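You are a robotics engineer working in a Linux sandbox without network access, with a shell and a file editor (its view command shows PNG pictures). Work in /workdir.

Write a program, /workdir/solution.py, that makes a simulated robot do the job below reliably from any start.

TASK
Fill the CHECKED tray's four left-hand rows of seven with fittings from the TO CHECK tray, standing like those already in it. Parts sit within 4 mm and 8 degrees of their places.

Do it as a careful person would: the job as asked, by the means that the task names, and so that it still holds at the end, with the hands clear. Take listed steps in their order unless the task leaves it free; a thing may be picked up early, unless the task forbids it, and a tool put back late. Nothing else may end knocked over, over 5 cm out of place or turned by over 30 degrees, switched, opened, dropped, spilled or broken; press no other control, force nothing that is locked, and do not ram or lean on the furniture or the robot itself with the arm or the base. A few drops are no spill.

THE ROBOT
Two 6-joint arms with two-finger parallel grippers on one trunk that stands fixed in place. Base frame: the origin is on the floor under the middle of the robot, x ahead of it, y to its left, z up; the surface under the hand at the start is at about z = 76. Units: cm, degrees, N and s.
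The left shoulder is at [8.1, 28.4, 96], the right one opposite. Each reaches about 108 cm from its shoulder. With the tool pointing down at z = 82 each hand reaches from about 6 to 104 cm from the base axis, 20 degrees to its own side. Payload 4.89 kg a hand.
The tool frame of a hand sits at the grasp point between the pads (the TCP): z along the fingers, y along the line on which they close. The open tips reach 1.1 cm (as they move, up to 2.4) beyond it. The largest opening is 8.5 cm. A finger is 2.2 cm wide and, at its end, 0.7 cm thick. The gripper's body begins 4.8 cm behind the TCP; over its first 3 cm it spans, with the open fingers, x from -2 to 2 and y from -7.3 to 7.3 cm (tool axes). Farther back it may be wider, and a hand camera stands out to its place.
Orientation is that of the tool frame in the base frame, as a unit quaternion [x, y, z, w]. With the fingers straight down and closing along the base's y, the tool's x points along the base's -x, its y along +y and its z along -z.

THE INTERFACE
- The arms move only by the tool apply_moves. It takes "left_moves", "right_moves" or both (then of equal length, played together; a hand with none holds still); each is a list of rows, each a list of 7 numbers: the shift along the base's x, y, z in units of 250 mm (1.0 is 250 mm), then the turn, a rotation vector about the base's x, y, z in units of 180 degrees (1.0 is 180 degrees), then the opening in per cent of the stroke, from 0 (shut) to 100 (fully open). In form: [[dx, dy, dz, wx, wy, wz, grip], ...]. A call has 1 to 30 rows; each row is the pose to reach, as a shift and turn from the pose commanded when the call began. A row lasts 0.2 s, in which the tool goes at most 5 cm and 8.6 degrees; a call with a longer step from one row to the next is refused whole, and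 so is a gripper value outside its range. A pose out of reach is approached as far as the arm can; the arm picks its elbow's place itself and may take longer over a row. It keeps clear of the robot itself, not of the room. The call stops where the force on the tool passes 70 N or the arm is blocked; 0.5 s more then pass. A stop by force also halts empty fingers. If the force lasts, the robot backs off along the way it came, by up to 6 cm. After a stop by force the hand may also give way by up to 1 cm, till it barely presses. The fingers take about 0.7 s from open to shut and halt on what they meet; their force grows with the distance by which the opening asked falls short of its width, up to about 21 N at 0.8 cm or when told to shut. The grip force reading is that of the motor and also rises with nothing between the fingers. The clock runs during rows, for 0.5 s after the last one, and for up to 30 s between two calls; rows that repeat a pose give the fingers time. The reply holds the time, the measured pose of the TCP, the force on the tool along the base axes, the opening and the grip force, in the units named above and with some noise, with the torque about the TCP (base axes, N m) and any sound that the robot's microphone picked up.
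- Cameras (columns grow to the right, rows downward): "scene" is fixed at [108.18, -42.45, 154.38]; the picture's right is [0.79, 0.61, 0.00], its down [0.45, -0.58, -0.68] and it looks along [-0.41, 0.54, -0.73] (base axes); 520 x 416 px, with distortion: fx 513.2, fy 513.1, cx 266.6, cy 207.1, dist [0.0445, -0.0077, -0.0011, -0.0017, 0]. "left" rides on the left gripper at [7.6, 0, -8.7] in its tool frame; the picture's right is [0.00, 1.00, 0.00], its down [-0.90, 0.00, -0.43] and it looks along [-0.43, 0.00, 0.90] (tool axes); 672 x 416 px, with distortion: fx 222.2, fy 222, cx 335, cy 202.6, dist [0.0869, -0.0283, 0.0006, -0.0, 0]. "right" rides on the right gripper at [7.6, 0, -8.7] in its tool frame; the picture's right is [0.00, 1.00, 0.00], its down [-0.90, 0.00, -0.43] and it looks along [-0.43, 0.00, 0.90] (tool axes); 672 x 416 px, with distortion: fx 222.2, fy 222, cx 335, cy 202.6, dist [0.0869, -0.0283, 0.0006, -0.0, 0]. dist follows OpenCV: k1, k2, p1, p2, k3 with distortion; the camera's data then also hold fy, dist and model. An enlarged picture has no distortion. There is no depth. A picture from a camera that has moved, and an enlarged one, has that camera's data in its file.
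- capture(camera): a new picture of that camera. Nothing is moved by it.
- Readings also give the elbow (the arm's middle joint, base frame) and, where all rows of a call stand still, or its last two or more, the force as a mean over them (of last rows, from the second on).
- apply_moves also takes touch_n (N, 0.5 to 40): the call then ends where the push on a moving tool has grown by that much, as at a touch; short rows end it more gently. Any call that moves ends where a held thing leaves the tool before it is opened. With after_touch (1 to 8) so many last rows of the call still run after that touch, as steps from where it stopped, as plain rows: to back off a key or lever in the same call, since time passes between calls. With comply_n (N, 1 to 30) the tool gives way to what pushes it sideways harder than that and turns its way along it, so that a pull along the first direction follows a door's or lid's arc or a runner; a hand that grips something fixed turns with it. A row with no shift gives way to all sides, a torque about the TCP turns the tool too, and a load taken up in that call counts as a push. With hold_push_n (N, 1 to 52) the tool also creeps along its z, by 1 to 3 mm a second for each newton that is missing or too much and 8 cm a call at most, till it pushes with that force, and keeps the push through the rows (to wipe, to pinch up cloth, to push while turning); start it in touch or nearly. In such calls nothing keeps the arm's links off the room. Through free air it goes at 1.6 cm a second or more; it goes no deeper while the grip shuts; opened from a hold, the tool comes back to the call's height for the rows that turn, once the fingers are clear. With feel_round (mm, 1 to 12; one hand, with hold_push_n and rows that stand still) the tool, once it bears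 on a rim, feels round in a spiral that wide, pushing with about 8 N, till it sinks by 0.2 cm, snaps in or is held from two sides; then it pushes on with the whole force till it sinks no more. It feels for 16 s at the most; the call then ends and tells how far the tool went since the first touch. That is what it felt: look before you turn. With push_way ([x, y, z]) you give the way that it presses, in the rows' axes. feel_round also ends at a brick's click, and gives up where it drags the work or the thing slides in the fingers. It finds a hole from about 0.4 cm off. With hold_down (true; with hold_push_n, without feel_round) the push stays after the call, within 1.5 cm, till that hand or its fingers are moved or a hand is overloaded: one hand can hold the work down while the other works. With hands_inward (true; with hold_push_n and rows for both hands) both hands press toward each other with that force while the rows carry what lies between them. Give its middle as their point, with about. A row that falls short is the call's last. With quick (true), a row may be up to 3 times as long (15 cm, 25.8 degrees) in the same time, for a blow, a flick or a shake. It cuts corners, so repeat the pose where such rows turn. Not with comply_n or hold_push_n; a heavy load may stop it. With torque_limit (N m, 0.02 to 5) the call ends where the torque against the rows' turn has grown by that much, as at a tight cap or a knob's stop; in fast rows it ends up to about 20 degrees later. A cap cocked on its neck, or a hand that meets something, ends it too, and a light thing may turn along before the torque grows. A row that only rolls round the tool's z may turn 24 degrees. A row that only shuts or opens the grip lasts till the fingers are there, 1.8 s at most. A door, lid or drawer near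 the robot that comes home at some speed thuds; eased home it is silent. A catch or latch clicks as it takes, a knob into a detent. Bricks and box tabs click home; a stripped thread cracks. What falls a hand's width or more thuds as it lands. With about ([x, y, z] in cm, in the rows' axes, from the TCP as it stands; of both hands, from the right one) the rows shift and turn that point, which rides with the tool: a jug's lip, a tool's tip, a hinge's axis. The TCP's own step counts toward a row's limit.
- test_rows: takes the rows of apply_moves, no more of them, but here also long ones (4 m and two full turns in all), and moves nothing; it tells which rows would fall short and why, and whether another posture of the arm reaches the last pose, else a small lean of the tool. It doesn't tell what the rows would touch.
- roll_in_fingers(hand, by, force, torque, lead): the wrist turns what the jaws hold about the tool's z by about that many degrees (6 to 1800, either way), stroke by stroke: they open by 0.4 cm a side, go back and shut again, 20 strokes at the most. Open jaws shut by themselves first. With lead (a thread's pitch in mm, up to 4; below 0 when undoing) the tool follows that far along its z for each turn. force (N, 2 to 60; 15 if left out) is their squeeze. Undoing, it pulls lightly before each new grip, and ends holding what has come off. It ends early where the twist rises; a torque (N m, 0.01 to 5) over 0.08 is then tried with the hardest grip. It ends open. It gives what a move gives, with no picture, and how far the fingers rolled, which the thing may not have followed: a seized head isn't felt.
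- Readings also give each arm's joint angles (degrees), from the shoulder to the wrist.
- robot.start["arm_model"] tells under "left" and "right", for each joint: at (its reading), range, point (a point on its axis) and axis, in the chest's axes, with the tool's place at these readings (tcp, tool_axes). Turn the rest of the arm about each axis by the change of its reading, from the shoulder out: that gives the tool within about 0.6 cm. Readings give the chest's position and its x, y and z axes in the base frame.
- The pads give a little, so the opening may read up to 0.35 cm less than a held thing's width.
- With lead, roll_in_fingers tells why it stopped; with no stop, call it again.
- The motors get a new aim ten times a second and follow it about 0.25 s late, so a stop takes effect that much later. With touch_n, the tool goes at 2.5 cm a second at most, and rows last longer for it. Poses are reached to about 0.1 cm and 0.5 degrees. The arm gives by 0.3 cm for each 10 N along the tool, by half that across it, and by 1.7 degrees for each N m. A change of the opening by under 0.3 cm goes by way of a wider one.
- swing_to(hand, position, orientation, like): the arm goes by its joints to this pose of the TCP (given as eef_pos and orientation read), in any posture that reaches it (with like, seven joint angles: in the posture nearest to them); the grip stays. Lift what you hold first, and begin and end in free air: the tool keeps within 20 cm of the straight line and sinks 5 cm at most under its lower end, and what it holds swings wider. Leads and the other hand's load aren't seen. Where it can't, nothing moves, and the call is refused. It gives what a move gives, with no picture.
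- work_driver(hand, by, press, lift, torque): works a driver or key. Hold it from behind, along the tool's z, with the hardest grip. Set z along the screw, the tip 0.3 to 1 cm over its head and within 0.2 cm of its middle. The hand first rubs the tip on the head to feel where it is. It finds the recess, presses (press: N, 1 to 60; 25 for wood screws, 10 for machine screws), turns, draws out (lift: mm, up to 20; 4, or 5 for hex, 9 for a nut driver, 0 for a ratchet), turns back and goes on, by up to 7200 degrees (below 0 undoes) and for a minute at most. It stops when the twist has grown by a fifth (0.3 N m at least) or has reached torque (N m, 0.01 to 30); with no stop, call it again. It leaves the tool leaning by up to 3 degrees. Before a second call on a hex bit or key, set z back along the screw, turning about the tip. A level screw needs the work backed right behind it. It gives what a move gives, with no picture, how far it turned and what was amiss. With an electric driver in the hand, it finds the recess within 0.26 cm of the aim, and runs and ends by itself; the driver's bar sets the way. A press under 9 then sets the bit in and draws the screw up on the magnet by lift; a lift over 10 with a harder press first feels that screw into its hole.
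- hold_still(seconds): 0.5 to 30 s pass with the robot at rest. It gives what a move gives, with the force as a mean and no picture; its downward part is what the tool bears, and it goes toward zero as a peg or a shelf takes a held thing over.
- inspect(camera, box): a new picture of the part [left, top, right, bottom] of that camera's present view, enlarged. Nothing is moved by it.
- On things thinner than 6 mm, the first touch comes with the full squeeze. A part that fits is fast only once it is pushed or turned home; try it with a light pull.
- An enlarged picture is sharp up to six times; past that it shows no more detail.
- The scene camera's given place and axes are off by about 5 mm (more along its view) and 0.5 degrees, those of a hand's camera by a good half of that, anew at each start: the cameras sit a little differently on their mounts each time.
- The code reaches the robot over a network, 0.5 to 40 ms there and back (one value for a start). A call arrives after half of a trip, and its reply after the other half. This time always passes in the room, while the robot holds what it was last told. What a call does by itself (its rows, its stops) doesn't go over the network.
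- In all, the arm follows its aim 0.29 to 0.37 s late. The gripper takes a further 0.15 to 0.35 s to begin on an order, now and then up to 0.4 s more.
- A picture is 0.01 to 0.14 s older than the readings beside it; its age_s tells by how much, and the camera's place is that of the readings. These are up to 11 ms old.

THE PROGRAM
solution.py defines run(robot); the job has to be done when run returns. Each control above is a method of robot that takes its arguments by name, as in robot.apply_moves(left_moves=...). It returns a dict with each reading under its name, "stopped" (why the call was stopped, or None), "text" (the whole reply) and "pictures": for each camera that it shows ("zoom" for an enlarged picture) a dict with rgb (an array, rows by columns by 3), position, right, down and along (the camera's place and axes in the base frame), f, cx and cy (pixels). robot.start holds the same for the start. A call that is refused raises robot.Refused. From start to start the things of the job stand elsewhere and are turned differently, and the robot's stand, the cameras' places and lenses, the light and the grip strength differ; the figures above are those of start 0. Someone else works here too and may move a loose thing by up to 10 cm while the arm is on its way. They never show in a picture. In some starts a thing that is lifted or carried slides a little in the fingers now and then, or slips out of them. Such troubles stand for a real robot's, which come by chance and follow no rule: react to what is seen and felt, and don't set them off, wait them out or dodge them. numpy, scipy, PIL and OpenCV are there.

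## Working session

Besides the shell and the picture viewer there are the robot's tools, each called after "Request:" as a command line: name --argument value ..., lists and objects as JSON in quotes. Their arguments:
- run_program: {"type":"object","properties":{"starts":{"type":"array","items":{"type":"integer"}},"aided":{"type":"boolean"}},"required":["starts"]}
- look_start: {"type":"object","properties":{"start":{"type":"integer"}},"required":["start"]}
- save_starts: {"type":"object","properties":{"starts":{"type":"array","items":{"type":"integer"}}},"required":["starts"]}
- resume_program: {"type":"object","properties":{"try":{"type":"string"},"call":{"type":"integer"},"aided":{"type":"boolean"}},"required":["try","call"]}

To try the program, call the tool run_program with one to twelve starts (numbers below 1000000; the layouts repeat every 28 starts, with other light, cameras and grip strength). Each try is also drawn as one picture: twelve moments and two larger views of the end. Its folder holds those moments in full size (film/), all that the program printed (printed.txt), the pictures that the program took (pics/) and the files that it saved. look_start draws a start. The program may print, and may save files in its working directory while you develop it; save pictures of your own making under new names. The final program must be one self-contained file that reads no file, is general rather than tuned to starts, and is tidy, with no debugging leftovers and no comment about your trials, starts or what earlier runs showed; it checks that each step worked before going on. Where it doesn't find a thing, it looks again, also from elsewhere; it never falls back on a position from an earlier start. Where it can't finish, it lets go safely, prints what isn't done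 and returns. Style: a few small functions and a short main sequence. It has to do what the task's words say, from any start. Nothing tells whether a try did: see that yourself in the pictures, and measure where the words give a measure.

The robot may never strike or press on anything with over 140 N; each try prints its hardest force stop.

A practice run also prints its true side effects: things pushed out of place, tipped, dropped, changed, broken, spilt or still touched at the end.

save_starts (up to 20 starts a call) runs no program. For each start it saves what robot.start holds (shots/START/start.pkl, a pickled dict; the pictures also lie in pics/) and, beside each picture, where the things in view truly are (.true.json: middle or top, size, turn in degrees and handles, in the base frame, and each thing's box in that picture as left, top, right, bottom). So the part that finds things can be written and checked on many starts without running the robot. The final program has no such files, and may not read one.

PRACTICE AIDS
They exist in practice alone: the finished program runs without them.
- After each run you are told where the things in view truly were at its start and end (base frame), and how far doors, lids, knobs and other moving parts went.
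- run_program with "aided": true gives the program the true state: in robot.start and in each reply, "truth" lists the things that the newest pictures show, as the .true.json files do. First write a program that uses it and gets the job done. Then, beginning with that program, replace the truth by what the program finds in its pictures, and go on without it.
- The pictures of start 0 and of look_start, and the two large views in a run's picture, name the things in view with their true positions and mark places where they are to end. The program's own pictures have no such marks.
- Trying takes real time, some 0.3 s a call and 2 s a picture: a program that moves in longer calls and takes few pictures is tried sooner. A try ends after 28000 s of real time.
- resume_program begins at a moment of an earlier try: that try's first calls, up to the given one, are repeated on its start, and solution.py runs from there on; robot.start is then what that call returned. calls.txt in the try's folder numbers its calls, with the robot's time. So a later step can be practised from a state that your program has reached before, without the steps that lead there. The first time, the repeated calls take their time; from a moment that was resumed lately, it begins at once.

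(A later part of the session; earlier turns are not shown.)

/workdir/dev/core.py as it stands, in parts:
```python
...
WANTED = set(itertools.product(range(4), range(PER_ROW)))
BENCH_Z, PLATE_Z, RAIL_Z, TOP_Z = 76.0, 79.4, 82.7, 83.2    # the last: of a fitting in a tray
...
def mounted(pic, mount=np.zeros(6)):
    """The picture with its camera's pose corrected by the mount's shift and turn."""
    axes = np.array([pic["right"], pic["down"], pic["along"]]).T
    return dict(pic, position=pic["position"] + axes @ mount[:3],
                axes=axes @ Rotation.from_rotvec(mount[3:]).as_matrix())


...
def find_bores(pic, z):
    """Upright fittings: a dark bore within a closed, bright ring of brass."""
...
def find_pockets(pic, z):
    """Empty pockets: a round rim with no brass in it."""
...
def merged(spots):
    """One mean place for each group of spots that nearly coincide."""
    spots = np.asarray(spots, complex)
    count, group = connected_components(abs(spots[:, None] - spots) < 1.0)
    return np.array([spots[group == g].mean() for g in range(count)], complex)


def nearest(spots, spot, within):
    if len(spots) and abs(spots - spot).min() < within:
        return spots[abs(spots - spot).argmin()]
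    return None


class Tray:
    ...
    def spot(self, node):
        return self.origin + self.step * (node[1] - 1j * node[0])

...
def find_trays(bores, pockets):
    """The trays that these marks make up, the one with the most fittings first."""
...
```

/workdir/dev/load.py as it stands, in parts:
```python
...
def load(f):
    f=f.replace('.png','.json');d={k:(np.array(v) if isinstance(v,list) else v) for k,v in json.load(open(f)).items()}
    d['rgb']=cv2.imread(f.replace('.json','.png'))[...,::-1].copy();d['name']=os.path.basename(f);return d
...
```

```bash
cd /workdir && sed -n 1,480p solution.py
```

```text
"""Fill the CHECKED tray's four left-hand rows with fittings from the TO CHECK tray.

Places on the bench are complex numbers x + iy (base frame, cm).
"""
import itertools

import cv2
import numpy as np
from scipy.ndimage import map_coordinates
from scipy.optimize import differential_evolution, least_squares
from scipy.sparse.csgraph import connected_components
from scipy.spatial import KDTree
from scipy.spatial.transform import Rotation
from scipy.special import softmax

PITCH, PER_ROW, ROWS = 3.68, 7, 12
WANTED = set(itertools.product(range(4), range(PER_ROW)))
BENCH_Z, PLATE_Z, RAIL_Z, TOP_Z = 76.0, 79.4, 82.7, 83.2    # the last: of a fitting in a tray
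RAIL, POST = 4.4 + 3.15j, 2.9 + 1.75j           # a tray's rail and post, from its corner pocket
LENGTH, SPIGOT, NIPPLE = 5.0, 1.2, 1.6          # a fitting; its lower end; its top's width
SHAPE = [(-2.1, -0.9, 0.84), (-0.9, 0.9, 1.42), (0.9, 2.9, 0.78)]   # from, to, radius
SQUARE, ANY = (-8, 8), (-200, 200)
GRIPS = [                                       # on a stray: ranges of skew, place and pitch
    (SQUARE, (-0.2, 0.2), (135, 150)),          # the hexagon, slanting from the top
    (SQUARE, (-0.2, 0.2), (-150, -135)),        # the same with the camera on the other side
    (SQUARE, (-0.2, 0.2), ANY),                 # the hexagon
    (SQUARE, (2.0, 2.6), ANY),                  # the top
    (SQUARE, (-1.9, -1.5), ANY),                # the lower end
    ((75, 105), (0.3, 0.5), ANY),               # end to end
    ((-90, 90), (-1, 2), ANY)]
HEX_Z = TOP_Z - 2.9         # middle of the hexagon, from which SHAPE counts
LEAN = 35.0                 # the tool leans outward, for reach and a view straight down
HOLD = (0.22, 0.0, 1.56)    # a held fitting's top, in the tool frame
CARRY = 6.3                 # lift that clears the other fittings and the rails
CLEAR = TOP_Z + 7.5         # height of the TCP that clears them with any grip
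HIGH = TOP_Z + 16           # free air
WRIST, ASIDE, LINK = 24.2, 13.3, 10.0   # the wrist: behind the TCP; off the arm's plane; its link
EASY_REACH = 96.0           # from the arm's base axis
NARROW, WIDE = 30, 100      # openings, per cent
SEARCH = [x + 1j * y for x in (72, 88) for y in (20, 0, -20)]       # where to look for the trays
CLOSE_UP = [168, 80, 504, 288]
RES = 0.1                   # cm per pixel of a plan view
UP = np.array([0.0, 0.0, 1.0])


class Trouble(Exception):
    """A step did not work."""


def attempt(step, *arguments, **named):
    """Do a step; true if it worked, else say what went wrong."""
    try:
        step(*arguments, **named)
    except Trouble as trouble:
        print("Trouble:", trouble)
        return False
    return True


# ---------------------------------------------------------------- seeing

def xyz(spot, z):
    spot = np.asarray(spot)
    return np.stack(np.broadcast_arrays(spot.real, spot.imag, z), -1)


def flat(point):
    return point[..., 0] + 1j * point[..., 1]


def unit(vectors):
    return vectors / np.linalg.norm(vectors, axis=-1, keepdims=True)


def project(pic, points):
    """Pixel coordinates of points in the base frame."""
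    d = (points - pic["position"]) @ pic["axes"]
    x, y = np.moveaxis(d[..., :2] / np.maximum(d[..., 2:], 1e-3), -1, 0)
    k1, k2, p1, p2, k3 = pic.get("dist", np.zeros(5))
    r2 = np.minimum(x * x + y * y, 3.0)
    s = 1 + r2 * (k1 + r2 * (k2 + r2 * k3))
    u = x * s + 2 * p1 * x * y + p2 * (r2 + 2 * x * x)
    v = y * s + 2 * p2 * x * y + p1 * (r2 + 2 * y * y)
    return pic["f"] * u + pic["cx"], pic.get("fy", pic["f"]) * v + pic["cy"]


def mounted(pic, mount=np.zeros(6)):
    """The picture with its camera's pose corrected by the mount's shift and turn."""
    axes = np.array([pic["right"], pic["down"], pic["along"]]).T
    return dict(pic, position=pic["position"] + axes @ mount[:3],
                axes=axes @ Rotation.from_rotvec(mount[3:]).as_matrix())


def plan_view(pic, z, centre, half, res=RES):
    """The picture as seen straight down on the level z, where it is valid, and its places."""
    n = np.arange(-half, half + res / 2, res)
    spots = centre + n[:, None] + 1j * n
    u, v = np.float32(project(pic, xyz(spots, z)))
    height, width = pic["rgb"].shape[:2]
    valid = (u > 1) & (u < width - 2) & (v > 1) & (v < height - 2)
    return np.float32(cv2.remap(pic["rgb"], u, v, cv2.INTER_CUBIC)), valid, spots


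def steep_view(pic, z, margin):
    """Plan view of what the camera sees within 40 degrees of straight down."""
    foot, half = flat(pic["position"]), 0.85 * (pic["position"][2] - z)
    view, valid, spots = plan_view(pic, z, foot, half + margin)
    size = 2 * int(margin / RES) + 1
    valid = cv2.erode(np.uint8(valid), np.ones((size, size), np.uint8)) > 0
    return view, valid & (abs(spots - foot) < half), spots


def ring_kernel(inner, outer, res=RES):
    n = np.arange(-int(outer / res) - 1, int(outer / res) + 2) * res
    offsets = n[:, None] + 1j * n
    r = abs(offsets)
    ring = np.clip((outer - r) / res + 0.5, 0, 1) * np.clip((r - inner) / res + 0.5, 0, 1)
    return ring / ring.sum(), offsets


def peaks(score, spots, least):
    """Places of the score's local maxima, finer than a pixel."""
    res = abs(spots[1, 0] - spots[0, 0])
    size = 21
    top = (score == cv2.dilate(score, np.ones((size, size), np.uint8))) & (score > least)
    i, j = np.array(np.nonzero(top[1:-1, 1:-1])) + 1

    def shift(before, after):
        return 0.5 * (before - after) / np.minimum(before + after - 2 * score[i, j], -1e-6)

    return spots[i, j] + res * (shift(score[i - 1, j], score[i + 1, j])
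                                + 1j * shift(score[i, j - 1], score[i, j + 1]))


def colours_round(pic, spots, z, radius):
    """Sixteen colours on a circle round each spot."""
    circle = spots[:, None] + radius * np.exp(2j * np.pi * np.arange(16) / 16)
    u, v = project(pic, xyz(circle, z))
    return np.stack([map_coordinates(np.float32(pic["rgb"][..., c]), [v, u], order=1)
                     for c in range(3)], -1)


def warmth(rgb):
    return (rgb[..., 0] - rgb[..., 2]) / (rgb[..., 0] + 10)


def roundness(view, inner, outer, res=RES):
    """How well the edges between two radii run round each pixel (1 at best)."""
    grey = cv2.GaussianBlur(view.mean(-1), (0, 0), 0.7)
    slope = cv2.Sobel(grey, -1, 1, 0) * 1j + cv2.Sobel(grey, -1, 0, 1)
    field = slope ** 2 / (abs(slope) ** 2 + 20 ** 2)
    ring, offsets = ring_kernel(inner, outer, res)
    kernel = ring * np.exp(2j * np.angle(offsets))
    return (cv2.filter2D(np.float32(field.real), -1, kernel.real)
            + cv2.filter2D(np.float32(field.imag), -1, kernel.imag))


def find_circle(pic, guess, rings, within, res):
    """Centre and score of the level circle, with edges in these rings, near the guess."""
    view, _, spots = plan_view(pic, guess[2], flat(guess), within + rings[-1][1] + 0.2, res)
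    score = np.mean([roundness(view, *ring, res) for ring in rings], 0)
    best = score[abs(spots - flat(guess)) < within].max()
    return nearest(peaks(score, spots, best - 1e-6), flat(guess), np.inf), best


def find_bores(pic, z):
    """Upright fittings: a dark bore within a closed, bright ring of brass."""
    view, valid, spots = steep_view(pic, z, 0.7)
    grey = view[..., :2].mean(-1)
    face, _ = ring_kernel(-1, 0.64)
    shape = ring_kernel(0.41, 0.64)[0] - face
    variance = cv2.filter2D(grey ** 2, -1, face) - cv2.filter2D(grey, -1, face) ** 2
    score = 1.2 * cv2.filter2D(grey, -1, shape) / np.sqrt(np.maximum(variance, 0) + 4)
    found = peaks(score * valid, spots, 0.62)
    rim, bore = colours_round(pic, found, z, 0.54), colours_round(pic, found, z, 0.25)
    light = rim[..., :2].mean(-1)
    closed = (light.min(1) - bore[..., :2].mean((1, 2))) / (np.median(light, 1) + 5)
    return found[(closed > 0.15) & (warmth(rim.mean(1) + bore.mean(1)) > 0.06)]


def find_pockets(pic, z):
    """Empty pockets: a round rim with no brass in it."""
    view, valid, spots = steep_view(pic, z, 1.2)
    found = peaks(roundness(view, 0.85, 1.15) * valid, spots, 0.4)
    found = found[warmth(colours_round(pic, found, z, 0.5).mean(1)) < 0.12]
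    rims = [find_circle(pic, xyz(spot, z), [(1.06, 1.19)], 0.4, 0.05) for spot in found]
    return np.array([spot for spot, score in rims if spot is not None and score > 0.35], complex)


def merged(spots):
    """One mean place for each group of spots that nearly coincide."""
    spots = np.asarray(spots, complex)
    count, group = connected_components(abs(spots[:, None] - spots) < 1.0)
    return np.array([spots[group == g].mean() for g in range(count)], complex)


def nearest(spots, spot, within):
    if len(spots) and abs(spots - spot).min() < within:
        return spots[abs(spots - spot).argmin()]
    return None


class Tray:
    """A grid of pockets. A node is (row, counted from the left; place, from the robot)."""

    def __init__(self, marks, is_bore):
        steps = (marks[:, None] - marks).ravel()
        steps = steps[abs(abs(steps) - PITCH) < 0.35]
        self.step = PITCH * np.exp(0.25j * np.angle((steps ** 4).sum()))
        self.origin = marks[np.sum(abs(abs(marks[:, None] - marks) - PITCH) < 0.2, 1).argmax()]
        for _ in range(3):
            index, error = self.index(marks)
            good = abs(error) < 0.6
            k, spots = index[good], marks[good]
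            self.step = PITCH * np.exp(1j * np.angle(np.vdot(k - k.mean(), spots)))
            self.origin = np.mean(spots - k * self.step)
        first = max(np.unique(k.real), key=lambda i: np.sum((k.real >= i) & (k.real < i + PER_ROW)))
        rows, counts = np.unique(k.imag, return_counts=True)
        rows = rows[counts >= min(3, counts.max())]
        self.origin += self.step * (first + 1j * rows.max())
        self.rows, self.last_row = range(ROWS), int(np.ptp(rows))
        self.whole = np.ptp(k.real) >= PER_ROW - 1
        self.full = self.nodes(marks[is_bore])
        self.empty = self.nodes(marks[~is_bore]) - self.full

    def index(self, spots):
        index = np.round((spots - self.origin) / self.step)
        return index, spots - self.origin - index * self.step

    def nodes(self, spots, within=0.5):
        index, error = self.index(spots)
        return {(int(-k.imag), int(k.real)) for k in index[abs(error) < within]
                if 0 <= k.real < PER_ROW and -k.imag in self.rows}

    def spot(self, node):
        return self.origin + self.step * (node[1] - 1j * node[0])

    def centre(self):
        return np.mean([self.spot(node) for node in self.full or WANTED])

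    def from_corner(self, spots):
        """How far the spots lie beyond the nearest corner pocket, along the rows and across."""
        local = (spots - self.spot((np.mean(self.rows), 3))) * PITCH / self.step
        return abs(local.real) - 3 * PITCH + 1j * (abs(local.imag) - 5.5 * PITCH)

    def outside(self, spots):
        """How far outside the rail the spots lie."""
        beyond = self.from_corner(spots) - RAIL
        return np.maximum(beyond.real, beyond.imag)

    def follow(self, marks):
        """Shift the grid onto the marks of a new picture."""
        _, error = self.index(marks[self.outside(marks) < 0])
        error = error[abs(error) < 0.9]
        if len(error) >= 3:
            self.origin += np.median(error.real) + 1j * np.median(error.imag)

    def confirm(self, bores, pockets):
        """A new picture must agree with what is known; a half-hidden mark or two may not."""
        full, empty = self.nodes(bores), self.nodes(pockets)
        agree, differ = full & self.full | empty & self.empty, full & self.empty | empty & self.full
        if len(agree) < 3 + len(differ) or len(differ) > 2:
            raise Trouble("a tray is not as it was")
        self.follow(np.r_[bores, pockets])


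def find_trays(bores, pockets):
    """The trays that these marks make up, the one with the most fittings first."""
    marks = np.r_[bores, pockets]
    is_bore = np.arange(len(marks)) < len(bores)
    count, group = connected_components(abs(abs(marks[:, None] - marks) - PITCH) < 0.35)
    trays = [Tray(marks[group == g], is_bore[group == g]) for g in range(count)
             if np.sum(is_bore[group == g]) >= 4]
    return sorted(trays, key=lambda tray: -len(tray.full))


# ---------------------------------------------------------------- moving

def between(start, goal, part):
    """The pose that lies this part of the way from start to goal."""
    swing = (goal[1] * start[1].inv()).as_rotvec()
    return start[0] + part * (goal[0] - start[0]), Rotation.from_rotvec(part * swing) * start[1]


class Hand:
    """One arm with its gripper and camera. Every move starts from the measured pose."""

    def __init__(self, robot, side):
        self.robot, self.side = robot, side
        self.sign = 1 if side == "left" else -1
        self.base = complex(*robot.start["arm_model"][side]["point"][0][:2])
        self.shoulder = xyz(self.base, robot.start["chest position"][2])
        self.grip, self.holding, self.tried = WIDE, False, np.zeros(0, complex)
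        self.axis, self.taken_at = None, None       # of the held fitting, the axis in tool axes
        self.lost = None                            # the ends of the way on which a fitting fell
        self.misses = []                            # poses in which it could not be picked up
        self.calibrated, self.mount = False, np.zeros(6)
        self.top, self.hold = TOP_Z, np.array(HOLD)
        self.read(robot.start)
        camera = mounted(robot.start["pictures"][side])
        self.camera_at = self.turn.inv().apply(camera["position"] - self.at)

    def read(self, reply):
        """Take in a reply; true unless its call was stopped or fell short."""
        self.at = np.array(reply[self.side + "_eef_pos"])
        self.turn = Rotation.from_quat(reply[self.side + "_orientation"])
        self.width = reply[self.side + "_gripper_width"]
        if self.holding and (self.width < 0.8 or "left the tool" in str(reply["stopped"])):
            self.holding, self.lost = False, (self.taken_at, flat(self.at))
            raise Trouble("a fitting slipped out of the fingers")
        return not reply.get("stopped") and "out of reach" not in reply.get("text", "")

    def call(self, control, **arguments):
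        try:
            return self.read(control(**arguments))
        except self.robot.Refused as refusal:
            raise Trouble(f"a move was refused: {refusal}") from None

    def way(self, spot):
        """The way the tool leans: outward, and off the line that the wrist cannot roll to."""
        return np.exp(1j * (np.angle(spot - self.base) - np.radians(10) * self.sign))

    def turned(self, spot, lean=LEAN, roll=180):
        """The tool leaning toward a spot; a roll of 180 puts the camera on top."""
        angles = [np.angle(self.way(spot), deg=True), 180 - lean, -self.sign * roll]
        return Rotation.from_euler("ZYZ", angles, degrees=True)

    def over(self, spot, lift):
        """The pose that holds a fitting upright over the spot, lift higher than in a tray."""
        turn = self.turned(spot)
        return xyz(spot, self.top + lift) - turn.apply(self.hold), turn

    def posture(self, at, turn):
        """For poses: the length from shoulder to forearm's end, and the last joint's angle."""
        wrist = at - WRIST * turn.apply(UP) - self.shoulder
        heading = np.angle(flat(wrist)) + self.sign * ASIDE / abs(flat(wrist))
        normal = xyz(1j * np.exp(1j * heading), 0)
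        forearm = wrist + self.sign * ASIDE * normal - LINK * unit(np.cross(turn.apply(UP), normal))
        roll = -self.sign * np.angle(1j * np.conj(flat(turn.inv().apply(normal))), deg=True)
        return np.linalg.norm(forearm, axis=-1), roll

    def reaches(self, at, turn):
        """Whether the arm gets there without folding up, stretching or rolling to its stop."""
        stretch, roll = self.posture(at, turn)
        return (stretch > 30) & (stretch < 81) & (abs(roll) < 165)

    def choose(self, tray, nodes, cost):
        """The cheapest node among those that were tried least often."""
        node = min(nodes, key=lambda n: (np.sum(abs(self.tried - tray.spot(n)) < 1), cost(n)))
        self.tried = np.r_[self.tried, tray.spot(node)]
        return node

    def shifted(self, shift):
        return self.at + shift, self.turn

    def move(self, *poses, grip=None, step=4.0, rest=1, **options):
        """Go through the poses in straight lines; true if nothing stopped the tool."""
        self.grip = self.grip if grip is None else grip
        self.holding &= self.grip == 0
        path, start = [], (self.at, self.turn)
        for goal in poses or [start]:
            far, angle = np.linalg.norm(goal[0] - start[0]), (goal[1] * start[1].inv()).magnitude()
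            count = int(max(far / step, angle / 0.14)) + 1
            path += [between(start, goal, n / count) for n in range(1, count + 1)]
            start = goal
        path += path[-1:] * rest
        return all(self.play(path[n:n + 30], **options) for n in range(0, len(path), 30))

    def play(self, path, **options):
        rows = [np.r_[(at - self.at) / 25, (turn * self.turn.inv()).as_rotvec() / np.pi, self.grip]
                for at, turn in path]
        options[self.side + "_moves"] = np.array(rows).tolist()
        return self.call(self.robot.apply_moves, **options)

    def go(self, *poses, **options):
        if not self.move(*poses, **options):
            raise Trouble("the arm did not get where it was sent")

    def centre_on(self, pose, within):
        for _ in range(5):
            if abs(flat(pose[0] - self.at)) < within and abs(pose[0][2] - self.at[2]) < 0.12:
                return
            self.go(pose)

    def shut_on(self, axis, least, most):
        opening = self.grip
        self.go(grip=0, rest=0)
        if not least < self.width < most:
            self.go(grip=opening, rest=0)
            raise Trouble("the fingers missed a fitting")
        self.holding, self.axis = True, self.turn.inv().apply(axis)
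        self.taken_at = flat(self.at + self.turn.apply(self.hold))

    def rise(self, z=HIGH):
        if self.at[2] < z - 0.3:
            self.move(self.shifted((z - self.at[2]) * UP), step=2.0)

    def swing(self, spot, turn):
        """Up into free air, then by the joints to any orientation, over the spot or short of it."""
        self.rise()
        wrist = spot - WRIST * flat(turn.apply(UP)) - self.base
        at = xyz(spot - wrist * max(0, 1 - 80 / abs(wrist)), HIGH + 3)
        like = [*self.robot.start[self.side + "_joint angles"][:6], self.posture(at, turn)[1]]
        if not attempt(self.call, self.robot.swing_to, hand=self.side, position=at.tolist(),
                       orientation=turn.as_quat().tolist(), like=np.array(like).tolist()):
            self.go((at, turn))

    def retreat(self):
        """Clear of the work, and turned as for work."""
        self.swing(flat(self.at), self.turned(flat(self.at)))

    def park(self):
        """Back to the arm's own side of the bench, fingers down."""
        spot = self.base + 46
        self.swing(spot, self.turned(spot, 0, 0))
        self.calibrated = False

    def look(self, box=None):
        if box is None:
            pic = self.robot.capture(camera=self.side)["pictures"][self.side]
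        else:
            pic = self.robot.inspect(camera=self.side, box=box)["pictures"]["zoom"]
        return mounted(pic, self.mount)

    def view(self, spot, height, short=6.0, lean=LEAN, roll=180):
        """A picture from that high over the fittings and that short of the spot, or near there."""
        away = np.clip(abs(spot - self.base) - short, 48, 74 + 0.6 * lean)
        foot = self.base + away * (spot - self.base) / abs(spot - self.base)
        turn = self.turned(foot, lean, roll)
        self.move((xyz(foot, self.top + height) - turn.apply(self.camera_at), turn),
                  grip=0 if self.holding else WIDE, rest=2)
        return self.look()

    def close_up(self, spot):
        """A picture from carrying height, with the spot just ahead of the fingers."""
        at, turn = self.over(spot, CARRY)
        self.go((at - xyz(4 * self.way(spot), 0), turn), grip=0 if self.holding else NARROW, rest=2)
        return self.look(CLOSE_UP)

    def marks(self, pic):
        return find_bores(pic, self.top), find_pockets(pic, self.top + PLATE_Z - TOP_Z)


# ---------------------------------------------------------------- finding the work

def calibrate(hand, spot):
    """Find how the camera sits on its mount, from views that must agree on the fittings."""
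    hand.mount = np.zeros(6)
    views = [(24, 12, 5, 10), (22, 8, 12, 70), (24, 6, 20, 130), (26, 10), (18, 2)]
    pics = [hand.view(spot, *view) for view in views]
    seen = [find_bores(pic, hand.top) for pic in pics]
    if min(map(len, seen)) < 6:
        raise Trouble("too few fittings in sight")
    rays = [(xyz(s, hand.top) - pic["position"]) @ pic["axes"] for s, pic in zip(seen, pics)]
    spots = np.concatenate(seen)
    _, group = connected_components(abs(spots[:, None] - spots) < 1.2)
    size = np.bincount(group)

    def misfit(guess):
        hits = []
        for pic, ray in zip(pics, rays):
            camera = mounted(pic, guess[:6])
            way = ray @ camera["axes"].T
            reach = (TOP_Z + guess[6] - camera["position"][2]) / way[:, 2]
            hits.append(flat(camera["position"]) + reach * flat(way))
        hits = np.concatenate(hits)
        means = (np.bincount(group, hits.real) + 1j * np.bincount(group, hits.imag)) / size
        error = (hits - means[group]) / 0.03
        return np.r_[error.real, error.imag, guess / [0.3, 0.3, 0.3, 0.006, 0.006, 0.006, 0.2]]

    fit = least_squares(misfit, np.zeros(7), loss="cauchy")
    if np.median(abs(fit.fun)) > 0.8 or np.sum(size == len(views)) < 4:
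        raise Trouble("the views do not agree")
    hand.mount, hand.top, hand.calibrated = fit.x[:6], TOP_Z + fit.x[6], True


def survey(hand, hints):
    """Look down on both trays; gives the TO CHECK tray and the emptier, CHECKED one."""
    hand.rise(TOP_Z + 12)
    queue, visited, bores, pockets = list(hints), [], [], []
```

```bash
cd /workdir && sed -n 480,967p solution.py
```

```text
    queue, visited, bores, pockets = list(hints), [], [], []
    while queue and len(visited) < 12:
        visited.append(queue.pop(0))
        new_bores, new_pockets = hand.marks(hand.view(visited[-1], 26, np.random.uniform(4, 8)))
        bores, pockets = np.r_[bores, new_bores], np.r_[pockets, new_pockets]
        trays = find_trays(merged(bores), merged(pockets))[:2]
        wishes = [tray.centre() for tray in trays]
        if len(trays) == 1:
            wishes += [wishes[0] - 28j, wishes[0] + 28j]
        if len(trays) == 2:
            source, target = trays
            wishes += [target.spot(node) for node in sorted(WANTED - target.full - target.empty)]
            wishes += [target.spot((0, 3)), source.spot((source.last_row, 3))]
            wishes += [t.centre() + far for t in trays if not t.whole for far in (-12, 12)]
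        wishes = [wish for wish in wishes if nearest(np.array(visited), wish, 6) is None]
        if len(trays) == 2 and not wishes and source.whole and target.whole:
            source.rows = range(source.last_row + 1 - ROWS, source.last_row + 1)
            return source, target
        queue = wishes[:1] + queue
    raise Trouble("the two trays were not found")


def reach_needed(hand, source, target):
    holes = WANTED - target.full
    fittings = sorted(abs(source.spot(node) - hand.base) for node in source.full)
    return max(fittings[:len(holes)] + [abs(target.spot(node) - hand.base) for node in holes])


# ---------------------------------------------------------------- one fitting

def pick(hand, spot, level=0.0):
    """Grip the top of the fitting that stands there, level higher than in a tray."""
    if spot is None:
        raise Trouble("a fitting is not where it was")
    hand.go(hand.over(spot, CARRY - 2), hand.over(spot, level + 2.2))
    hand.centre_on(hand.over(spot, level + 2.2), 0.25)
    hand.go(hand.over(spot, level), step=0.5, touch_n=5)
    hand.centre_on(hand.over(spot, level), 0.1)
    hand.shut_on(UP, NIPPLE - 0.25, NIPPLE + 0.25)


def lift(hand):
    rise = hand.over(flat(hand.at), CARRY)[0][2] - hand.at[2]
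    hand.go(hand.shifted(1.6 * UP), hand.shifted(rise * UP), step=1.6, rest=0)


def held_foot(hand, pic):
    """How far the held fitting's lower end, seen down its bore, is from where it should be."""
    due = hand.at + hand.turn.apply(hand.hold)
    top, score = find_circle(pic, due, [(0.38, 0.45), (0.62, 0.7)], 1.0, 0.025)
    if top is None or score < 0.4:
        return 0
    hand.hold[1] = hand.turn.inv().apply(xyz(top, due[2]) - hand.at)[1]
    foot, score = find_circle(pic, xyz(top, due[2] - LENGTH), [(0.37, 0.45)], 0.4, 0.03)
    foot = top if foot is None or score < 0.5 else foot
    return foot - flat(hand.at + hand.turn.apply(hand.hold))


def sinks_in(hand, spot):
    """Lower the fitting until it touches; true if it went down into the pocket."""
    hand.centre_on(hand.over(spot, SPIGOT + 0.6), 0.06)
    hand.move(hand.over(spot, -0.3), step=0.3, rest=0, touch_n=4)
    return hand.at[2] < hand.over(spot, 0.8)[0][2]


def place(hand, tray, node):
    """Seat the held fitting, feeling for the pocket if need be; true if it is in."""
    inner, outer = (r * np.exp(2j * np.pi * np.arange(n) / n) for r, n in ((0.14, 6), (0.28, 11)))
    for offsets in ([0, 0, *inner], [0, *inner * 1j, *outer]):
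        pic = hand.close_up(tray.spot(node))
        bores, pockets = hand.marks(pic)
        tray.confirm(bores, pockets)
        spot = tray.spot(node)
        pocket = nearest(pockets, spot, 0.3)
        spot = (spot if pocket is None else (spot + pocket) / 2) - held_foot(hand, pic)
        hand.go(hand.over(spot, CARRY))
        hand.go(hand.over(spot, SPIGOT + 0.6), step=0.5, touch_n=5)
        seated = any(sinks_in(hand, spot + offset) for offset in offsets)
        if seated:
            hand.go(grip=NARROW, rest=0)
            tray.full.add(node)
            tray.empty.discard(node)
        lift(hand)
        if seated:
            return True
    return False


def take(hand, source, target, hole):
    """Pick a fitting that is near the hole and within easy reach; first any that is astray."""
    tray, nodes = (target, target.full - WANTED) if target.full - WANTED else (source, source.full)
    node = hand.choose(tray, nodes, lambda n: max(abs(tray.spot(n) - hand.base), EASY_REACH)
                       + 0.3 * abs(tray.spot(n) - target.spot(hole)))
    bores, pockets = hand.marks(hand.close_up(tray.spot(node)))
    tray.confirm(bores, pockets)
    pick(hand, nearest(bores, tray.spot(node), 0.5))
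    tray.full.remove(node)
    tray.empty.add(node)
    lift(hand)


def put_back(hand, source, target):
    """A fitting that turns out to be one too many returns to the TO CHECK tray."""
    if hand.holding and source.empty:
        place(hand, source, min(source.empty, key=lambda n: abs(source.spot(n) - target.centre())))


def fill(hand, source, target):
    while WANTED - target.full:
        hole = hand.choose(target, WANTED - target.full, lambda node: (node[0], -node[1]))
        if not hand.holding:
            take(hand, source, target, hole)
        if not place(hand, target, hole):
            set_down(hand, target)
            raise Trouble("a fitting would not go in")


# ---------------------------------------------------------------- a fitting that fell

def minimise(cost, bounds, size, rounds):
    return differential_evolution(cost, bounds, popsize=size, maxiter=rounds, tol=0, polish=False,
                                  vectorized=True, updating="deferred")


def standing(source, target):
    """The places in both trays where a fitting stands, or may stand."""
    unseen = set(itertools.product(source.rows, range(PER_ROW))) - source.empty
    return np.array([*map(source.spot, unseen), *map(target.spot, target.full)])


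def covers(eyes, rays, middles, axes, grow=0.0):
    """For each ray and each pose of a fitting: whether the fitting is in the ray's way."""
    slant = rays @ axes.T
    across = np.maximum(1 - slant ** 2, 1e-4)
    miss = (np.cross(eyes, rays) @ axes.T + rays @ np.cross(middles, axes).T) ** 2 / across
    depth = rays @ middles.T - np.sum(rays * eyes, 1, keepdims=True)
    along = (eyes @ axes.T - np.sum(middles * axes, 1) + slant * depth) / across
    hit = np.zeros(slant.shape, bool)
    for start, end, radius in SHAPE:
        beyond = np.maximum(abs(along - (start + end) / 2) - (end - start) / 2 - grow, 0)
        hit |= beyond ** 2 * across < ((radius + grow) ** 2 - miss) * (slant ** 2 + 1e-6)
    return hit


def loose_brass(pic, spot, source, target):
    """Rays round the spot, each with its evidence for brass where no fitting stands (-1 to 1).

    The bluish bench counts fully against; grey counts little, as brass in glare looks so too.
    The gripper and the cardboard behind the trays don't count.
    """
    view, known, spots = plan_view(pic, PLATE_Z, spot, 13, 0.2)
    rays = xyz(spots, PLATE_Z) - pic["position"]
    on_bench = spots + flat(rays) * (BENCH_Z - PLATE_Z) / rays[..., 2]
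    rays = unit(rays)
    right, down, along = np.moveaxis(rays @ pic["axes"], -1, 0)
    known &= (down < 0.1 * along) | ((down < 0.55 * along) & (abs(right) < 0.3 * along))
    known &= (view.max(-1) > 45) & (view.min(-1) < 240)
    known &= ((np.minimum(source.outside(spots), target.outside(spots)) < -1)
              | (((on_bench - target.origin) / target.step).real < PER_ROW - 0.4))
    others = xyz(standing(source, target), HEX_Z) - pic["position"]
    known[known] = ~covers(0 * rays[known], rays[known], others, 0 * others + UP, 0.12).any(1)
    bench = min(0, np.percentile(warmth(np.float32(pic["rgb"][:200])), 25))
    steps = [bench + 0.05, bench + 0.12, 0.15, 0.28]
    return rays, np.interp(warmth(view), steps, [-1, -0.3, -0.3, 1]) * known, spots


def loose_bores(pics, origin, source, target):
    """Eyes and rays, from the origin, of the bores that belong to no standing fitting."""
    eyes, rays = np.zeros((2, 0, 3))
    for pic in pics:
        bores = find_bores(pic, TOP_Z)
        bores = bores[abs(bores[:, None] - standing(source, target)).min(1) > 0.7]
        rays = np.r_[rays, unit(xyz(bores, TOP_Z) - pic["position"])]
        eyes = np.r_[eyes, np.tile(pic["position"] - origin, (len(bores), 1))]
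    return eyes, rays


def overlap(middles, axes, others):
    """For each pose of a fitting: how deep it would cut into the tops of standing ones."""
    along, radius = np.array([(-1.5, 0.8), (-0.5, 1.25), (0.5, 1.25), (1.5, 0.8), (2.5, 0.8)]).T
    core = middles[:, None] + along[:, None] * axes[:, None]
    gap = abs(flat(core)[..., None] - others).min(-1) - 0.5
    return np.maximum(radius - np.maximum(gap, core[..., 2] - TOP_Z + 0.3), 0).sum(1)


def fit_stray(pics, spot, source, target):
    """Middle and upward axis of a fitting that explains the loose brass and bores, or None."""
    origin, parts = xyz(spot, PLATE_Z), []
    for pic in pics:
        rays, signs, spots = loose_brass(pic, spot, source, target)
        use = (abs(spots - spot) < 6.5) & (signs != 0)
        parts.append((0 * rays[use] + pic["position"] - origin, rays[use], signs[use]))
    eyes, rays, signs = (np.float32(np.concatenate(part)) for part in zip(*parts))
    bore_eyes, bore_rays = loose_bores(pics, origin, source, target)

    def misfit(poses):
        middles, axes = np.float32(poses[:3].T), np.float32(unit(poses[3:].T))
        ends = middles + np.multiply.outer([SHAPE[0][0], SHAPE[-1][1]], axes)
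        miss = np.sum(np.cross(ends[:, :, None] - bore_eyes, bore_rays) ** 2, -1).min(0)
        return (100 * overlap(origin + middles, axes, standing(source, target))
                - signs @ covers(eyes, rays, middles, axes) - np.sum(25 / (1 + miss / 0.1), -1))

    def search(middle, axis, shift, swing):
        guess, spread = np.r_[middle, axis], np.repeat([shift, swing], 3)
        fit = minimise(misfit, np.c_[guess - spread, guess + spread], 10, 45)
        return -fit.fun, fit.x[:3], unit(fit.x[3:])

    _, middle, axis = search(1.5 * UP, 0 * UP, 4.0, 1.0)
    fits = search(middle, axis, 0.7, 0.4), search(middle + 0.4 * axis, -axis, 0.9, 0.4)
    score, middle, axis = max(fits, key=lambda fit: fit[0])
    return (origin + middle, axis) if score > max(100, 0.4 * np.sum(signs > 0)) else None


def stray_views(hand, spot):
    return [hand.view(spot + aside * hand.way(spot), 19, short)
            for aside, short in ((0, 0), (10j, 8), (0, 16), (-10j, 8), (0, 6))]


def find_stray(hand, source, target):
    """Middle and axis of the lost fitting, or None if it has fallen into a pocket."""
    start, end = hand.lost
    queue = [*np.linspace(start, end, int(abs(end - start) / 12 + 1.7)),
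             *((start + end) / 2 + 18 * 1j ** np.arange(4))]
    visited = []
    while queue and len(visited) < 14:
        visited.append(spot := queue.pop(0))
        pics = stray_views(hand, spot)
        bores = merged(np.concatenate([find_bores(pic, hand.top) for pic in pics]))
        source.follow(bores)
        target.follow(bores)
        if source.nodes(bores, 0.3) & source.empty or target.nodes(bores, 0.3) - target.full:
            return None
        _, signs, spots = zip(*[loose_brass(pic, spot, source, target) for pic in pics])
        brass = cv2.GaussianBlur(np.maximum(signs, 0).mean(0), (0, 0), 6)
        seed = spots[0].flat[brass.argmax()]
        if brass.max() < 0.04:
            continue
        stray = fit_stray(pics, seed, source, target)
        if stray and abs(flat(stray[0]) - spot) < 3:
            hand.lost = flat(stray[0]), flat(stray[0])
            return stray
        if stray or nearest(np.array(visited), seed, 3) is None:
            queue.insert(0, flat(stray[0]) if stray else seed)
    raise Trouble("a dropped fitting was not found")


def tip_reach(width):
    return 2.4 - 1.3 * (width / 8.5) ** 2


def distances(spots, source, target):
    """From the nearest standing fitting, corner post and rail; the last is below 0 in a tray."""
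    fittings = KDTree(xyz(standing(source, target), 0))
    return (fittings.query(xyz(spots, 0), distance_upper_bound=3)[0],
            np.minimum(*(abs(tray.from_corner(spots) - POST) for tray in (source, target))),
            np.minimum(source.outside(spots), target.outside(spots)))


def skin(axis):
    """Points all over a fitting with this axis, from its middle, and the fitting's own axes."""
    frame = Rotation.align_vectors([axis], [UP])[0]
    circle = np.exp(2j * np.pi * np.arange(16) / 16)
    points = [xyz(radius * circle, z) for *ends, radius in SHAPE for z in np.linspace(*ends, 6)]
    return frame.apply(np.concatenate(points)), frame


def clearance(at, turns, width, opening, source, target):
    """For grippers that shut from opening to width: the least room to rails, fittings and floor."""
    tip, y = tip_reach(width), opening / 2
    boxes = [(-1.1, 1.1, width / 2 - 0.4, y + 0.75, tip - 1.5, tip),
             (-1.1, 1.1, width / 2, y + 1.3, tip - 4, tip - 1.5),
             (-1.5, 1.5, y, y + 3, -4.8, tip - 4), (-2, 2, 0, 7, -7.8, -4.8),
             (-4, 4, 0, 4, -16, -7.8), (5, 10, 0, 2.4, -12, -7.7)]
    corners = np.array([np.broadcast_arrays(*box, y)[:6] for box in boxes]).T[..., None]
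    grid = np.mgrid[0:1:5j, 0:1:3j, 0:1:3j].reshape(3, 1, -1)
    half = (corners[:, ::2] * (1 - grid) + corners[:, 1::2] * grid).reshape(len(y), 3, -1)
    points = at[:, None] + (turns.as_matrix() @ np.c_[half, half * [[1], [-1], [1]]]).swapaxes(1, 2)
    spots, z = flat(points), points[..., 2]
    fitting, post, rail = distances(spots, source, target)
    side = np.sign(distances(flat(at + turns.apply(UP))[:, None], source, target)[2])
    things = [(fitting - 0.8, z - TOP_Z), (fitting - 1.45, z - HEX_Z - 1),
              (np.minimum(post - 0.5, side * rail - 0.3), z - RAIL_Z),
              (rail - 0.3, 3 * (z - PLATE_Z)), (3 * (z - BENCH_Z),) * 2]
    return np.max(things, axis=1).min((0, 2))


def contacts(local):
    """Where the two pads meet points given from the finger tips, in the tool's axes."""
    x, y, z = np.moveaxis(local, -1, 0)
    off_pad = 9.0 * ((abs(x) > 1.3) | (z > 0.2))
    weights = [softmax((side * y - off_pad) / 0.08, axis=1) for side in (1, -1)]
    return [np.sum(weight[..., None] * local, 1) for weight in weights]


def plan_grasp(hand, middle, axis, source, target):
    """The firmest and roomiest grip on a stray, if possible one in which it can be stood up."""
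    surface, frame = skin(axis)

    def grips(guesses):
        skew, along, pitch, spin, aside, deep, spare = guesses
        turns = frame * Rotation.from_euler("ZXY", np.c_[spin, skew, pitch], degrees=True)
        tips = along[:, None] * axis + turns.apply(xyz(aside, deep))
        one, two = contacts((surface - tips[:, None]) @ turns.as_matrix())
        width = np.maximum(one[:, 1] - two[:, 1] + 0.1, 0.1)
        at = middle + tips + turns.apply(xyz(0.5j * (one + two)[:, 1], -tip_reach(width)))
        tool, opening = turns.apply(UP), width + 2 * spare
        on_pad = np.min([np.minimum(1.1 - abs(c[:, 0]), -c[:, 2]) for c in (one, two)], 0)
        firm = (1.5 * np.tanh(2 * on_pad) - np.linalg.norm((one - two)[:, ::2], axis=1) / width
                - 0.5 * abs(np.sin(np.radians(2 * skew))) - 0.3 * turns.apply([0, 1, 0])[:, 2] ** 2)
        room = np.minimum(clearance(at, turns, width, opening, source, target), spare - 0.15)
        stands = np.clip(-tool @ axis / 0.76, -1, 1) ** 3
        possible = (hand.reaches(xyz(flat(at - 3 * tool), CLEAR), turns) & (tool[:, 2] < -0.55)
                    & (opening < 8.4))
        missed = sum((np.linalg.norm(at - place, axis=1) < 1.5)
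                     & (abs((turn.inv() * turns).apply([0, 1, 0])[:, 1]) > 0.9)
                     for place, turn in hand.misses)
        score = firm + np.minimum(3 * room, np.tanh(2 * room)) + 0.4 * stands - 0.7 * missed
        return score - 9 * ~possible, at, turns, opening

    free = [ANY, (-0.9, 0.9), (0.1, 1.4), (0.3, 1)]
    fits = [minimise(lambda x: -grips(x)[0], [*kind, *free], 12, 60).x for kind in GRIPS]
    score, at, turns, opening = grips(np.transpose(fits))
    best = int(score.argmax())
    if score[best] < -0.7:
        raise Trouble("a dropped fitting lies where the fingers cannot get at it")
    return at[best], turns[best], opening[best]


def way_out(hand, middle, axis, source, target):
    """The level shift that draws a lying fitting from under a rail, to the fingers' side."""
    shifts = np.outer(np.arange(0, 5, 0.25), np.exp(2j * np.pi * np.arange(24) / 24)).ravel()
    side = np.sign(distances(flat(hand.at + hand.turn.apply(UP)), source, target)[2])
    fitting, _, rail = distances(flat(middle + skin(axis)[0]) + shifts[:, None], source, target)
    room = np.minimum(side * rail - 0.4, fitting - 0.9).min(1)
    best = shifts[np.argmax(np.minimum(room, 0.2) - 0.1 * abs(shifts))]
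    return xyz(best * (middle[2] < RAIL_Z - 1.4 and abs(rail[0]).min() < 0.6), 0)


def grab(hand, middle, axis, source, target):
    at, turn, opening = plan_grasp(hand, middle, axis, source, target)
    hand.misses.append((at, turn))
    near = at - 3 * turn.apply(UP)
    hand.swing(flat(near), turn)
    hand.go((xyz(flat(near), CLEAR), turn), grip=opening / 0.085)
    hand.go((near, turn), step=0.5, touch_n=5)
    hand.centre_on((near, turn), 0.1)
    hand.move((at, turn), step=0.3, touch_n=4)
    hand.shut_on(axis, NIPPLE - 0.3, opening)
    aside = way_out(hand, middle, axis, source, target)
    hand.move(hand.shifted(aside + 0.2 * UP), step=0.4, rest=0, touch_n=10)
    hand.move(hand.shifted(3 * UP), step=0.4, rest=0, touch_n=12)


def put_down(hand):
    """Lower what is held until it touches, and let go."""
    if hand.move(hand.shifted((BENCH_Z + 1.5 - hand.at[2]) * UP), step=0.6, rest=0, touch_n=3):
        raise Trouble("there is no bench to put a fitting on")
    hand.go(grip=min(WIDE, (hand.width + 1.5) / 0.085))
    hand.lost, hand.misses = (flat(hand.at),) * 2, []
    hand.retreat()


def set_down(hand, target):
    """Put the held fitting before the tray: upright if the grip allows, else with its top aside."""
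    spot, ahead = target.spot((3, -3.6)), target.step / PITCH
    if abs(flat(hand.at) - spot) > 6:
        hand.rise(CLEAR)
    turns = Rotation.random(300000)
    tool = turns.apply(UP)
    turns = turns[(tool[:, 2] < -0.75) & ((flat(tool) / ahead).real > -0.1)]
    axes, above = turns.apply(hand.axis), xyz(spot, min(hand.at[2], CLEAR))
    upright = 10 * np.arccos(axes[:, 2])
    lying = 1 + 3 * abs(axes[:, 2]) + 0.5 * abs(np.angle(flat(axes) / (1j * hand.sign * ahead)))
    stuck = sum(~hand.reaches(*between((hand.at, hand.turn), (above, turns), part))
                for part in np.linspace(0.1, 1, 10))
    cost = (np.minimum(upright, lying) + (turns * hand.turn.inv()).magnitude() / 9
            + turns.apply(UP)[:, 2] + 9 * stuck)
    hand.go((above, turns[int(cost.argmin())]))
    put_down(hand)


def let_go(hand, target):
    """Empty the hand: onto the free bench, or failing that where it is."""
    if hand.holding and not attempt(set_down, hand, target) and hand.holding:
        attempt(put_down, hand)


def fetch(hand, source, target):
    """One step toward holding the lost fitting like one from a tray."""
    if hand.holding:
        return set_down(hand, target)
    stray = find_stray(hand, source, target)
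    if stray is None:
        hand.lost = None
        return
    middle, axis = stray
    spot, level = flat(middle), BENCH_Z + LENGTH - TOP_Z
    if abs(axis[2]) > 0.95 and middle[2] < BENCH_Z + 2.5 and distances(spot, source, target)[2] > 6:
        pick(hand, nearest(find_bores(hand.close_up(spot), hand.top + level), spot, 1.0), level)
        hand.lost = None
        lift(hand)
    else:
        grab(hand, middle, axis, source, target)


def recover(hand, source, target):
    """Get the lost fitting back into the fingers or a pocket; true if that worked."""
    failures = 0
    for _ in range(24):
        if not attempt(fetch, hand, source, target):
            failures += 1
            attempt(hand.retreat)
        if hand.lost is None:
            return True
        if failures >= 7:
            break
    let_go(hand, target)
    return False


# ---------------------------------------------------------------- the job

def first_hints(robot):
    """Where to look: at the fittings that the hands see already, then along the bench."""
    pics = [mounted(robot.start["pictures"][side]) for side in ("left", "right")]
    bores = np.concatenate([find_bores(pic, TOP_Z) for pic in pics])
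    seen = [np.median(bores.real) + 1j * np.median(bores.imag)] if len(bores) else []
    return seen + SEARCH


class Job:
    """The hand at work, the parked one, and what is known of the trays."""

    def __init__(self, robot):
        self.hand, self.other = Hand(robot, "left"), Hand(robot, "right")
        self.hints, self.trays = first_hints(robot), None
        self.done, self.given_up = False, []

    def advance(self):
        """Look at both trays anew, then fill the holes or hand over to the better placed arm."""
        hand = self.hand
        if not hand.calibrated and not any(attempt(calibrate, hand, hint) for hint in self.hints):
            raise Trouble("the camera could not be checked against the fittings")
        if hand.lost is not None:
            if not recover(hand, *self.trays):
                self.given_up.append(hand.lost[1])
                hand.lost = None
            elif hand.holding:
                fill(hand, *self.trays)
        self.trays = source, target = survey(hand, self.hints)
        self.hints = [target.centre(), source.centre(), *SEARCH]
        if WANTED <= target.full:
            put_back(hand, source, target)
            self.done = True
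            return
        limit = max(EASY_REACH, reach_needed(self.other, source, target) + 1)
        if reach_needed(hand, source, target) > limit and not hand.holding:
            hand.park()
            self.hand, self.other = self.other, hand
        else:
            fill(hand, source, target)

    def finish(self):
        """Let go, clear away, and say how the job stands."""
        if self.hand.holding:
            let_go(self.hand, self.trays[1])
        if self.hand.lost is not None:
            self.given_up.append(self.hand.lost[1])
        attempt(self.hand.park)
        for spot in self.given_up:
            print(f"Not done: a fitting lies loose near x = {spot.real:.0f}, y = {spot.imag:.0f}.")
        if self.done:
            print("The four left-hand rows of the CHECKED tray are full.")
        elif self.trays:
            print("Not done: not seen filled (row, place):", sorted(WANTED - self.trays[1].full))
        else:
            print("Not done: the trays were not found.")


def run(robot):
    job = Job(robot)
    attempt(job.other.park)
    for _ in range(20):
        if not attempt(job.advance):
            attempt(job.hand.retreat)
        if job.done:
            break
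    job.finish()
```

```bash
cd /workdir && ls runs | tail -15 && ls runs/023_start2021 && ls runs/023_start2021/pics | tail -12 && cat runs/023_start2021/printed.txt && cat dev/load.py && cat dev/sum.py
```

```text
022_start20
022_start5
022_start7
023_start2016
023_start2018
023_start2021
023_start2023
023_start2025
023_start2026
023_start2028
023_start2029
023_start2030
023_start2031
023_start2033
023_start2034
calls.txt
film
film.png
pics
printed.txt
solution.py
274_zoom.json
274_zoom.png
282_zoom.json
282_zoom.png
292_left.json
292_left.png
295_left.json
295_left.png
297_left.json
297_left.png
299_left.json
299_left.png
Trouble: a fitting slipped out of the fingers
The four left-hand rows of the CHECKED tray are full.
import json,glob,cv2,numpy as np,os
def load(f):
    f=f.replace('.png','.json');d={k:(np.array(v) if isinstance(v,list) else v) for k,v in json.load(open(f)).items()}
    d['rgb']=cv2.imread(f.replace('.json','.png'))[...,::-1].copy();d['name']=os.path.basename(f);return d
def pics(run,kind='zoom'):
    fs=[f for f in glob.glob(f'{run}/pics/*_{kind}.png')]
    return [load(f) for f in sorted(fs,key=lambda f:int(os.path.basename(f).split('_')[0]))]
def sheet(ims,n,name='view/a.png',s=1):
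    ims=list(ims)+[np.zeros_like(ims[0])]*(-len(ims)%n)
    im=np.vstack([np.hstack(ims[i:i+n]) for i in range(0,len(ims),n)])
    if s!=1: im=cv2.resize(im,None,fx=s,fy=s,interpolation=cv2.INTER_AREA if s<1 else cv2.INTER_CUBIC)
    cv2.imwrite(name,np.clip(im,0,255).astype(np.uint8)[...,::-1])
import sys,glob,re
for d in sorted(glob.glob(f'runs/{sys.argv[1]}_start*'),key=lambda d:int(d.split('start')[1])):
    L=[l for l in open(d+'/log.txt').read().split('\n') if l]
    S=[l for l in L if l[7:].startswith('survey')]
    print('==',d,'ins',sum(l[7:].startswith('  in') for l in L),'places',sum(l[7:].startswith('place') for l in L),'surveys',len(S),S[-1][14:19] if S else '',S[-1][-8:] if S else '',L[-1][:6])
    c=0
    for l in L:
        t=l[7:];w=t.split()
        if t.startswith('  grip'): c+=1;g=float(l[:6])
        odd=False
        if t.startswith('  foot'): odd=abs(complex(w[1]))>.2 or abs(float(w[3])-1.58)>.08 or complex(w[1])==0
        if t.startswith('  in'): odd=.12<abs(float(w[2]))<1.05 or float(w[2])>1.25
        if odd or re.match('RECOV|GAVE|STOP|TROUBLE|SHORT|SOUND|PRINT|STRAY|GRASP|DROP',t): print('  c',c,'+%.1f'%(float(l[:6])-g) if c else '',t[:150].replace('; the commanded pose is now the measured one',''))
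```

```bash
cd /workdir && cat > dev/measure2.py <<'EOF'
import sys,glob,re;sys.path.insert(0,'dev')
from load import *
from core import *
old={(r,k) for r in(0,1) for k in range(7)}|{(2,5),(2,6)}
G=lambda N:np.array([[1,*n] for n in N],float)
for run in sorted(glob.glob(f'runs/{sys.argv[1]}_start*')):
    fs=sorted(glob.glob(run+'/pics/*.png'),key=lambda f:int(re.findall(r'(\d+)_\w+\.png',f)[0]))
    P=[]
    while 'zoom' not in fs[-1]: P.append(mounted(load(fs.pop())))
    P=P[:6]
    B=[find_bores(p,TOP_Z) for p in P]
    s,t=find_trays(merged(np.concatenate(B)),merged(np.concatenate([find_pockets(p,PLATE_Z) for p in P])))[:2]
    worst={}
    for p,bo in zip(P,B):
        top={n:x for n in WANTED if (x:=nearest(bo,t.spot(n),1.0)) is not None}
        N=[n for n in top if n in old]
        if len(N)<8: continue
        # rigid grid of the true pitch, fitted on the fittings that stood there from the start
        k=np.array([n[1]-1j*n[0] for n in N]);z=np.array([top[n] for n in N])
        step=np.vdot(k-k.mean(),z-z.mean())/np.vdot(k-k.mean(),k-k.mean());o=z.mean()-k.mean()*step
        for n in top:
            worst[n]=max(worst.get(n,0),10*abs(top[n]-o-step*(n[1]-1j*n[0])))
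    new=[worst[n] for n in worst if n not in old];orig=[worst[n] for n in worst if n in old]
    print(run[9:],len(P),'views | new measured',len(new),'max %.1f mm'%max(new,default=-1),'| originals',len(orig),'max %.1f mm'%max(orig,default=-1))
EOF
python dev/measure2.py 023
```

```text
start2016 4 views | new measured 12 max 1.6 mm | originals 16 max 0.6 mm
start2018 5 views | new measured 12 max 1.7 mm | originals 16 max 0.8 mm
start2021 4 views | new measured 12 max 1.8 mm | originals 16 max 0.9 mm
start2023 4 views | new measured 12 max 1.6 mm | originals 16 max 0.9 mm
start2025 6 views | new measured 12 max 2.1 mm | originals 16 max 0.7 mm
start2026 5 views | new measured 12 max 1.6 mm | originals 16 max 0.7 mm
start2028 5 views | new measured 12 max 1.7 mm | originals 16 max 0.7 mm
start2029 5 views | new measured 12 max 1.6 mm | originals 16 max 1.1 mm
start2030 4 views | new measured 12 max 2.0 mm | originals 16 max 0.9 mm
start2031 4 views | new measured 12 max 1.8 mm | originals 16 max 0.7 mm
start2033 5 views | new measured 12 max 1.6 mm | originals 16 max 0.7 mm
start2034 4 views | new measured 12 max 1.7 mm | originals 16 max 0.7 mm
```

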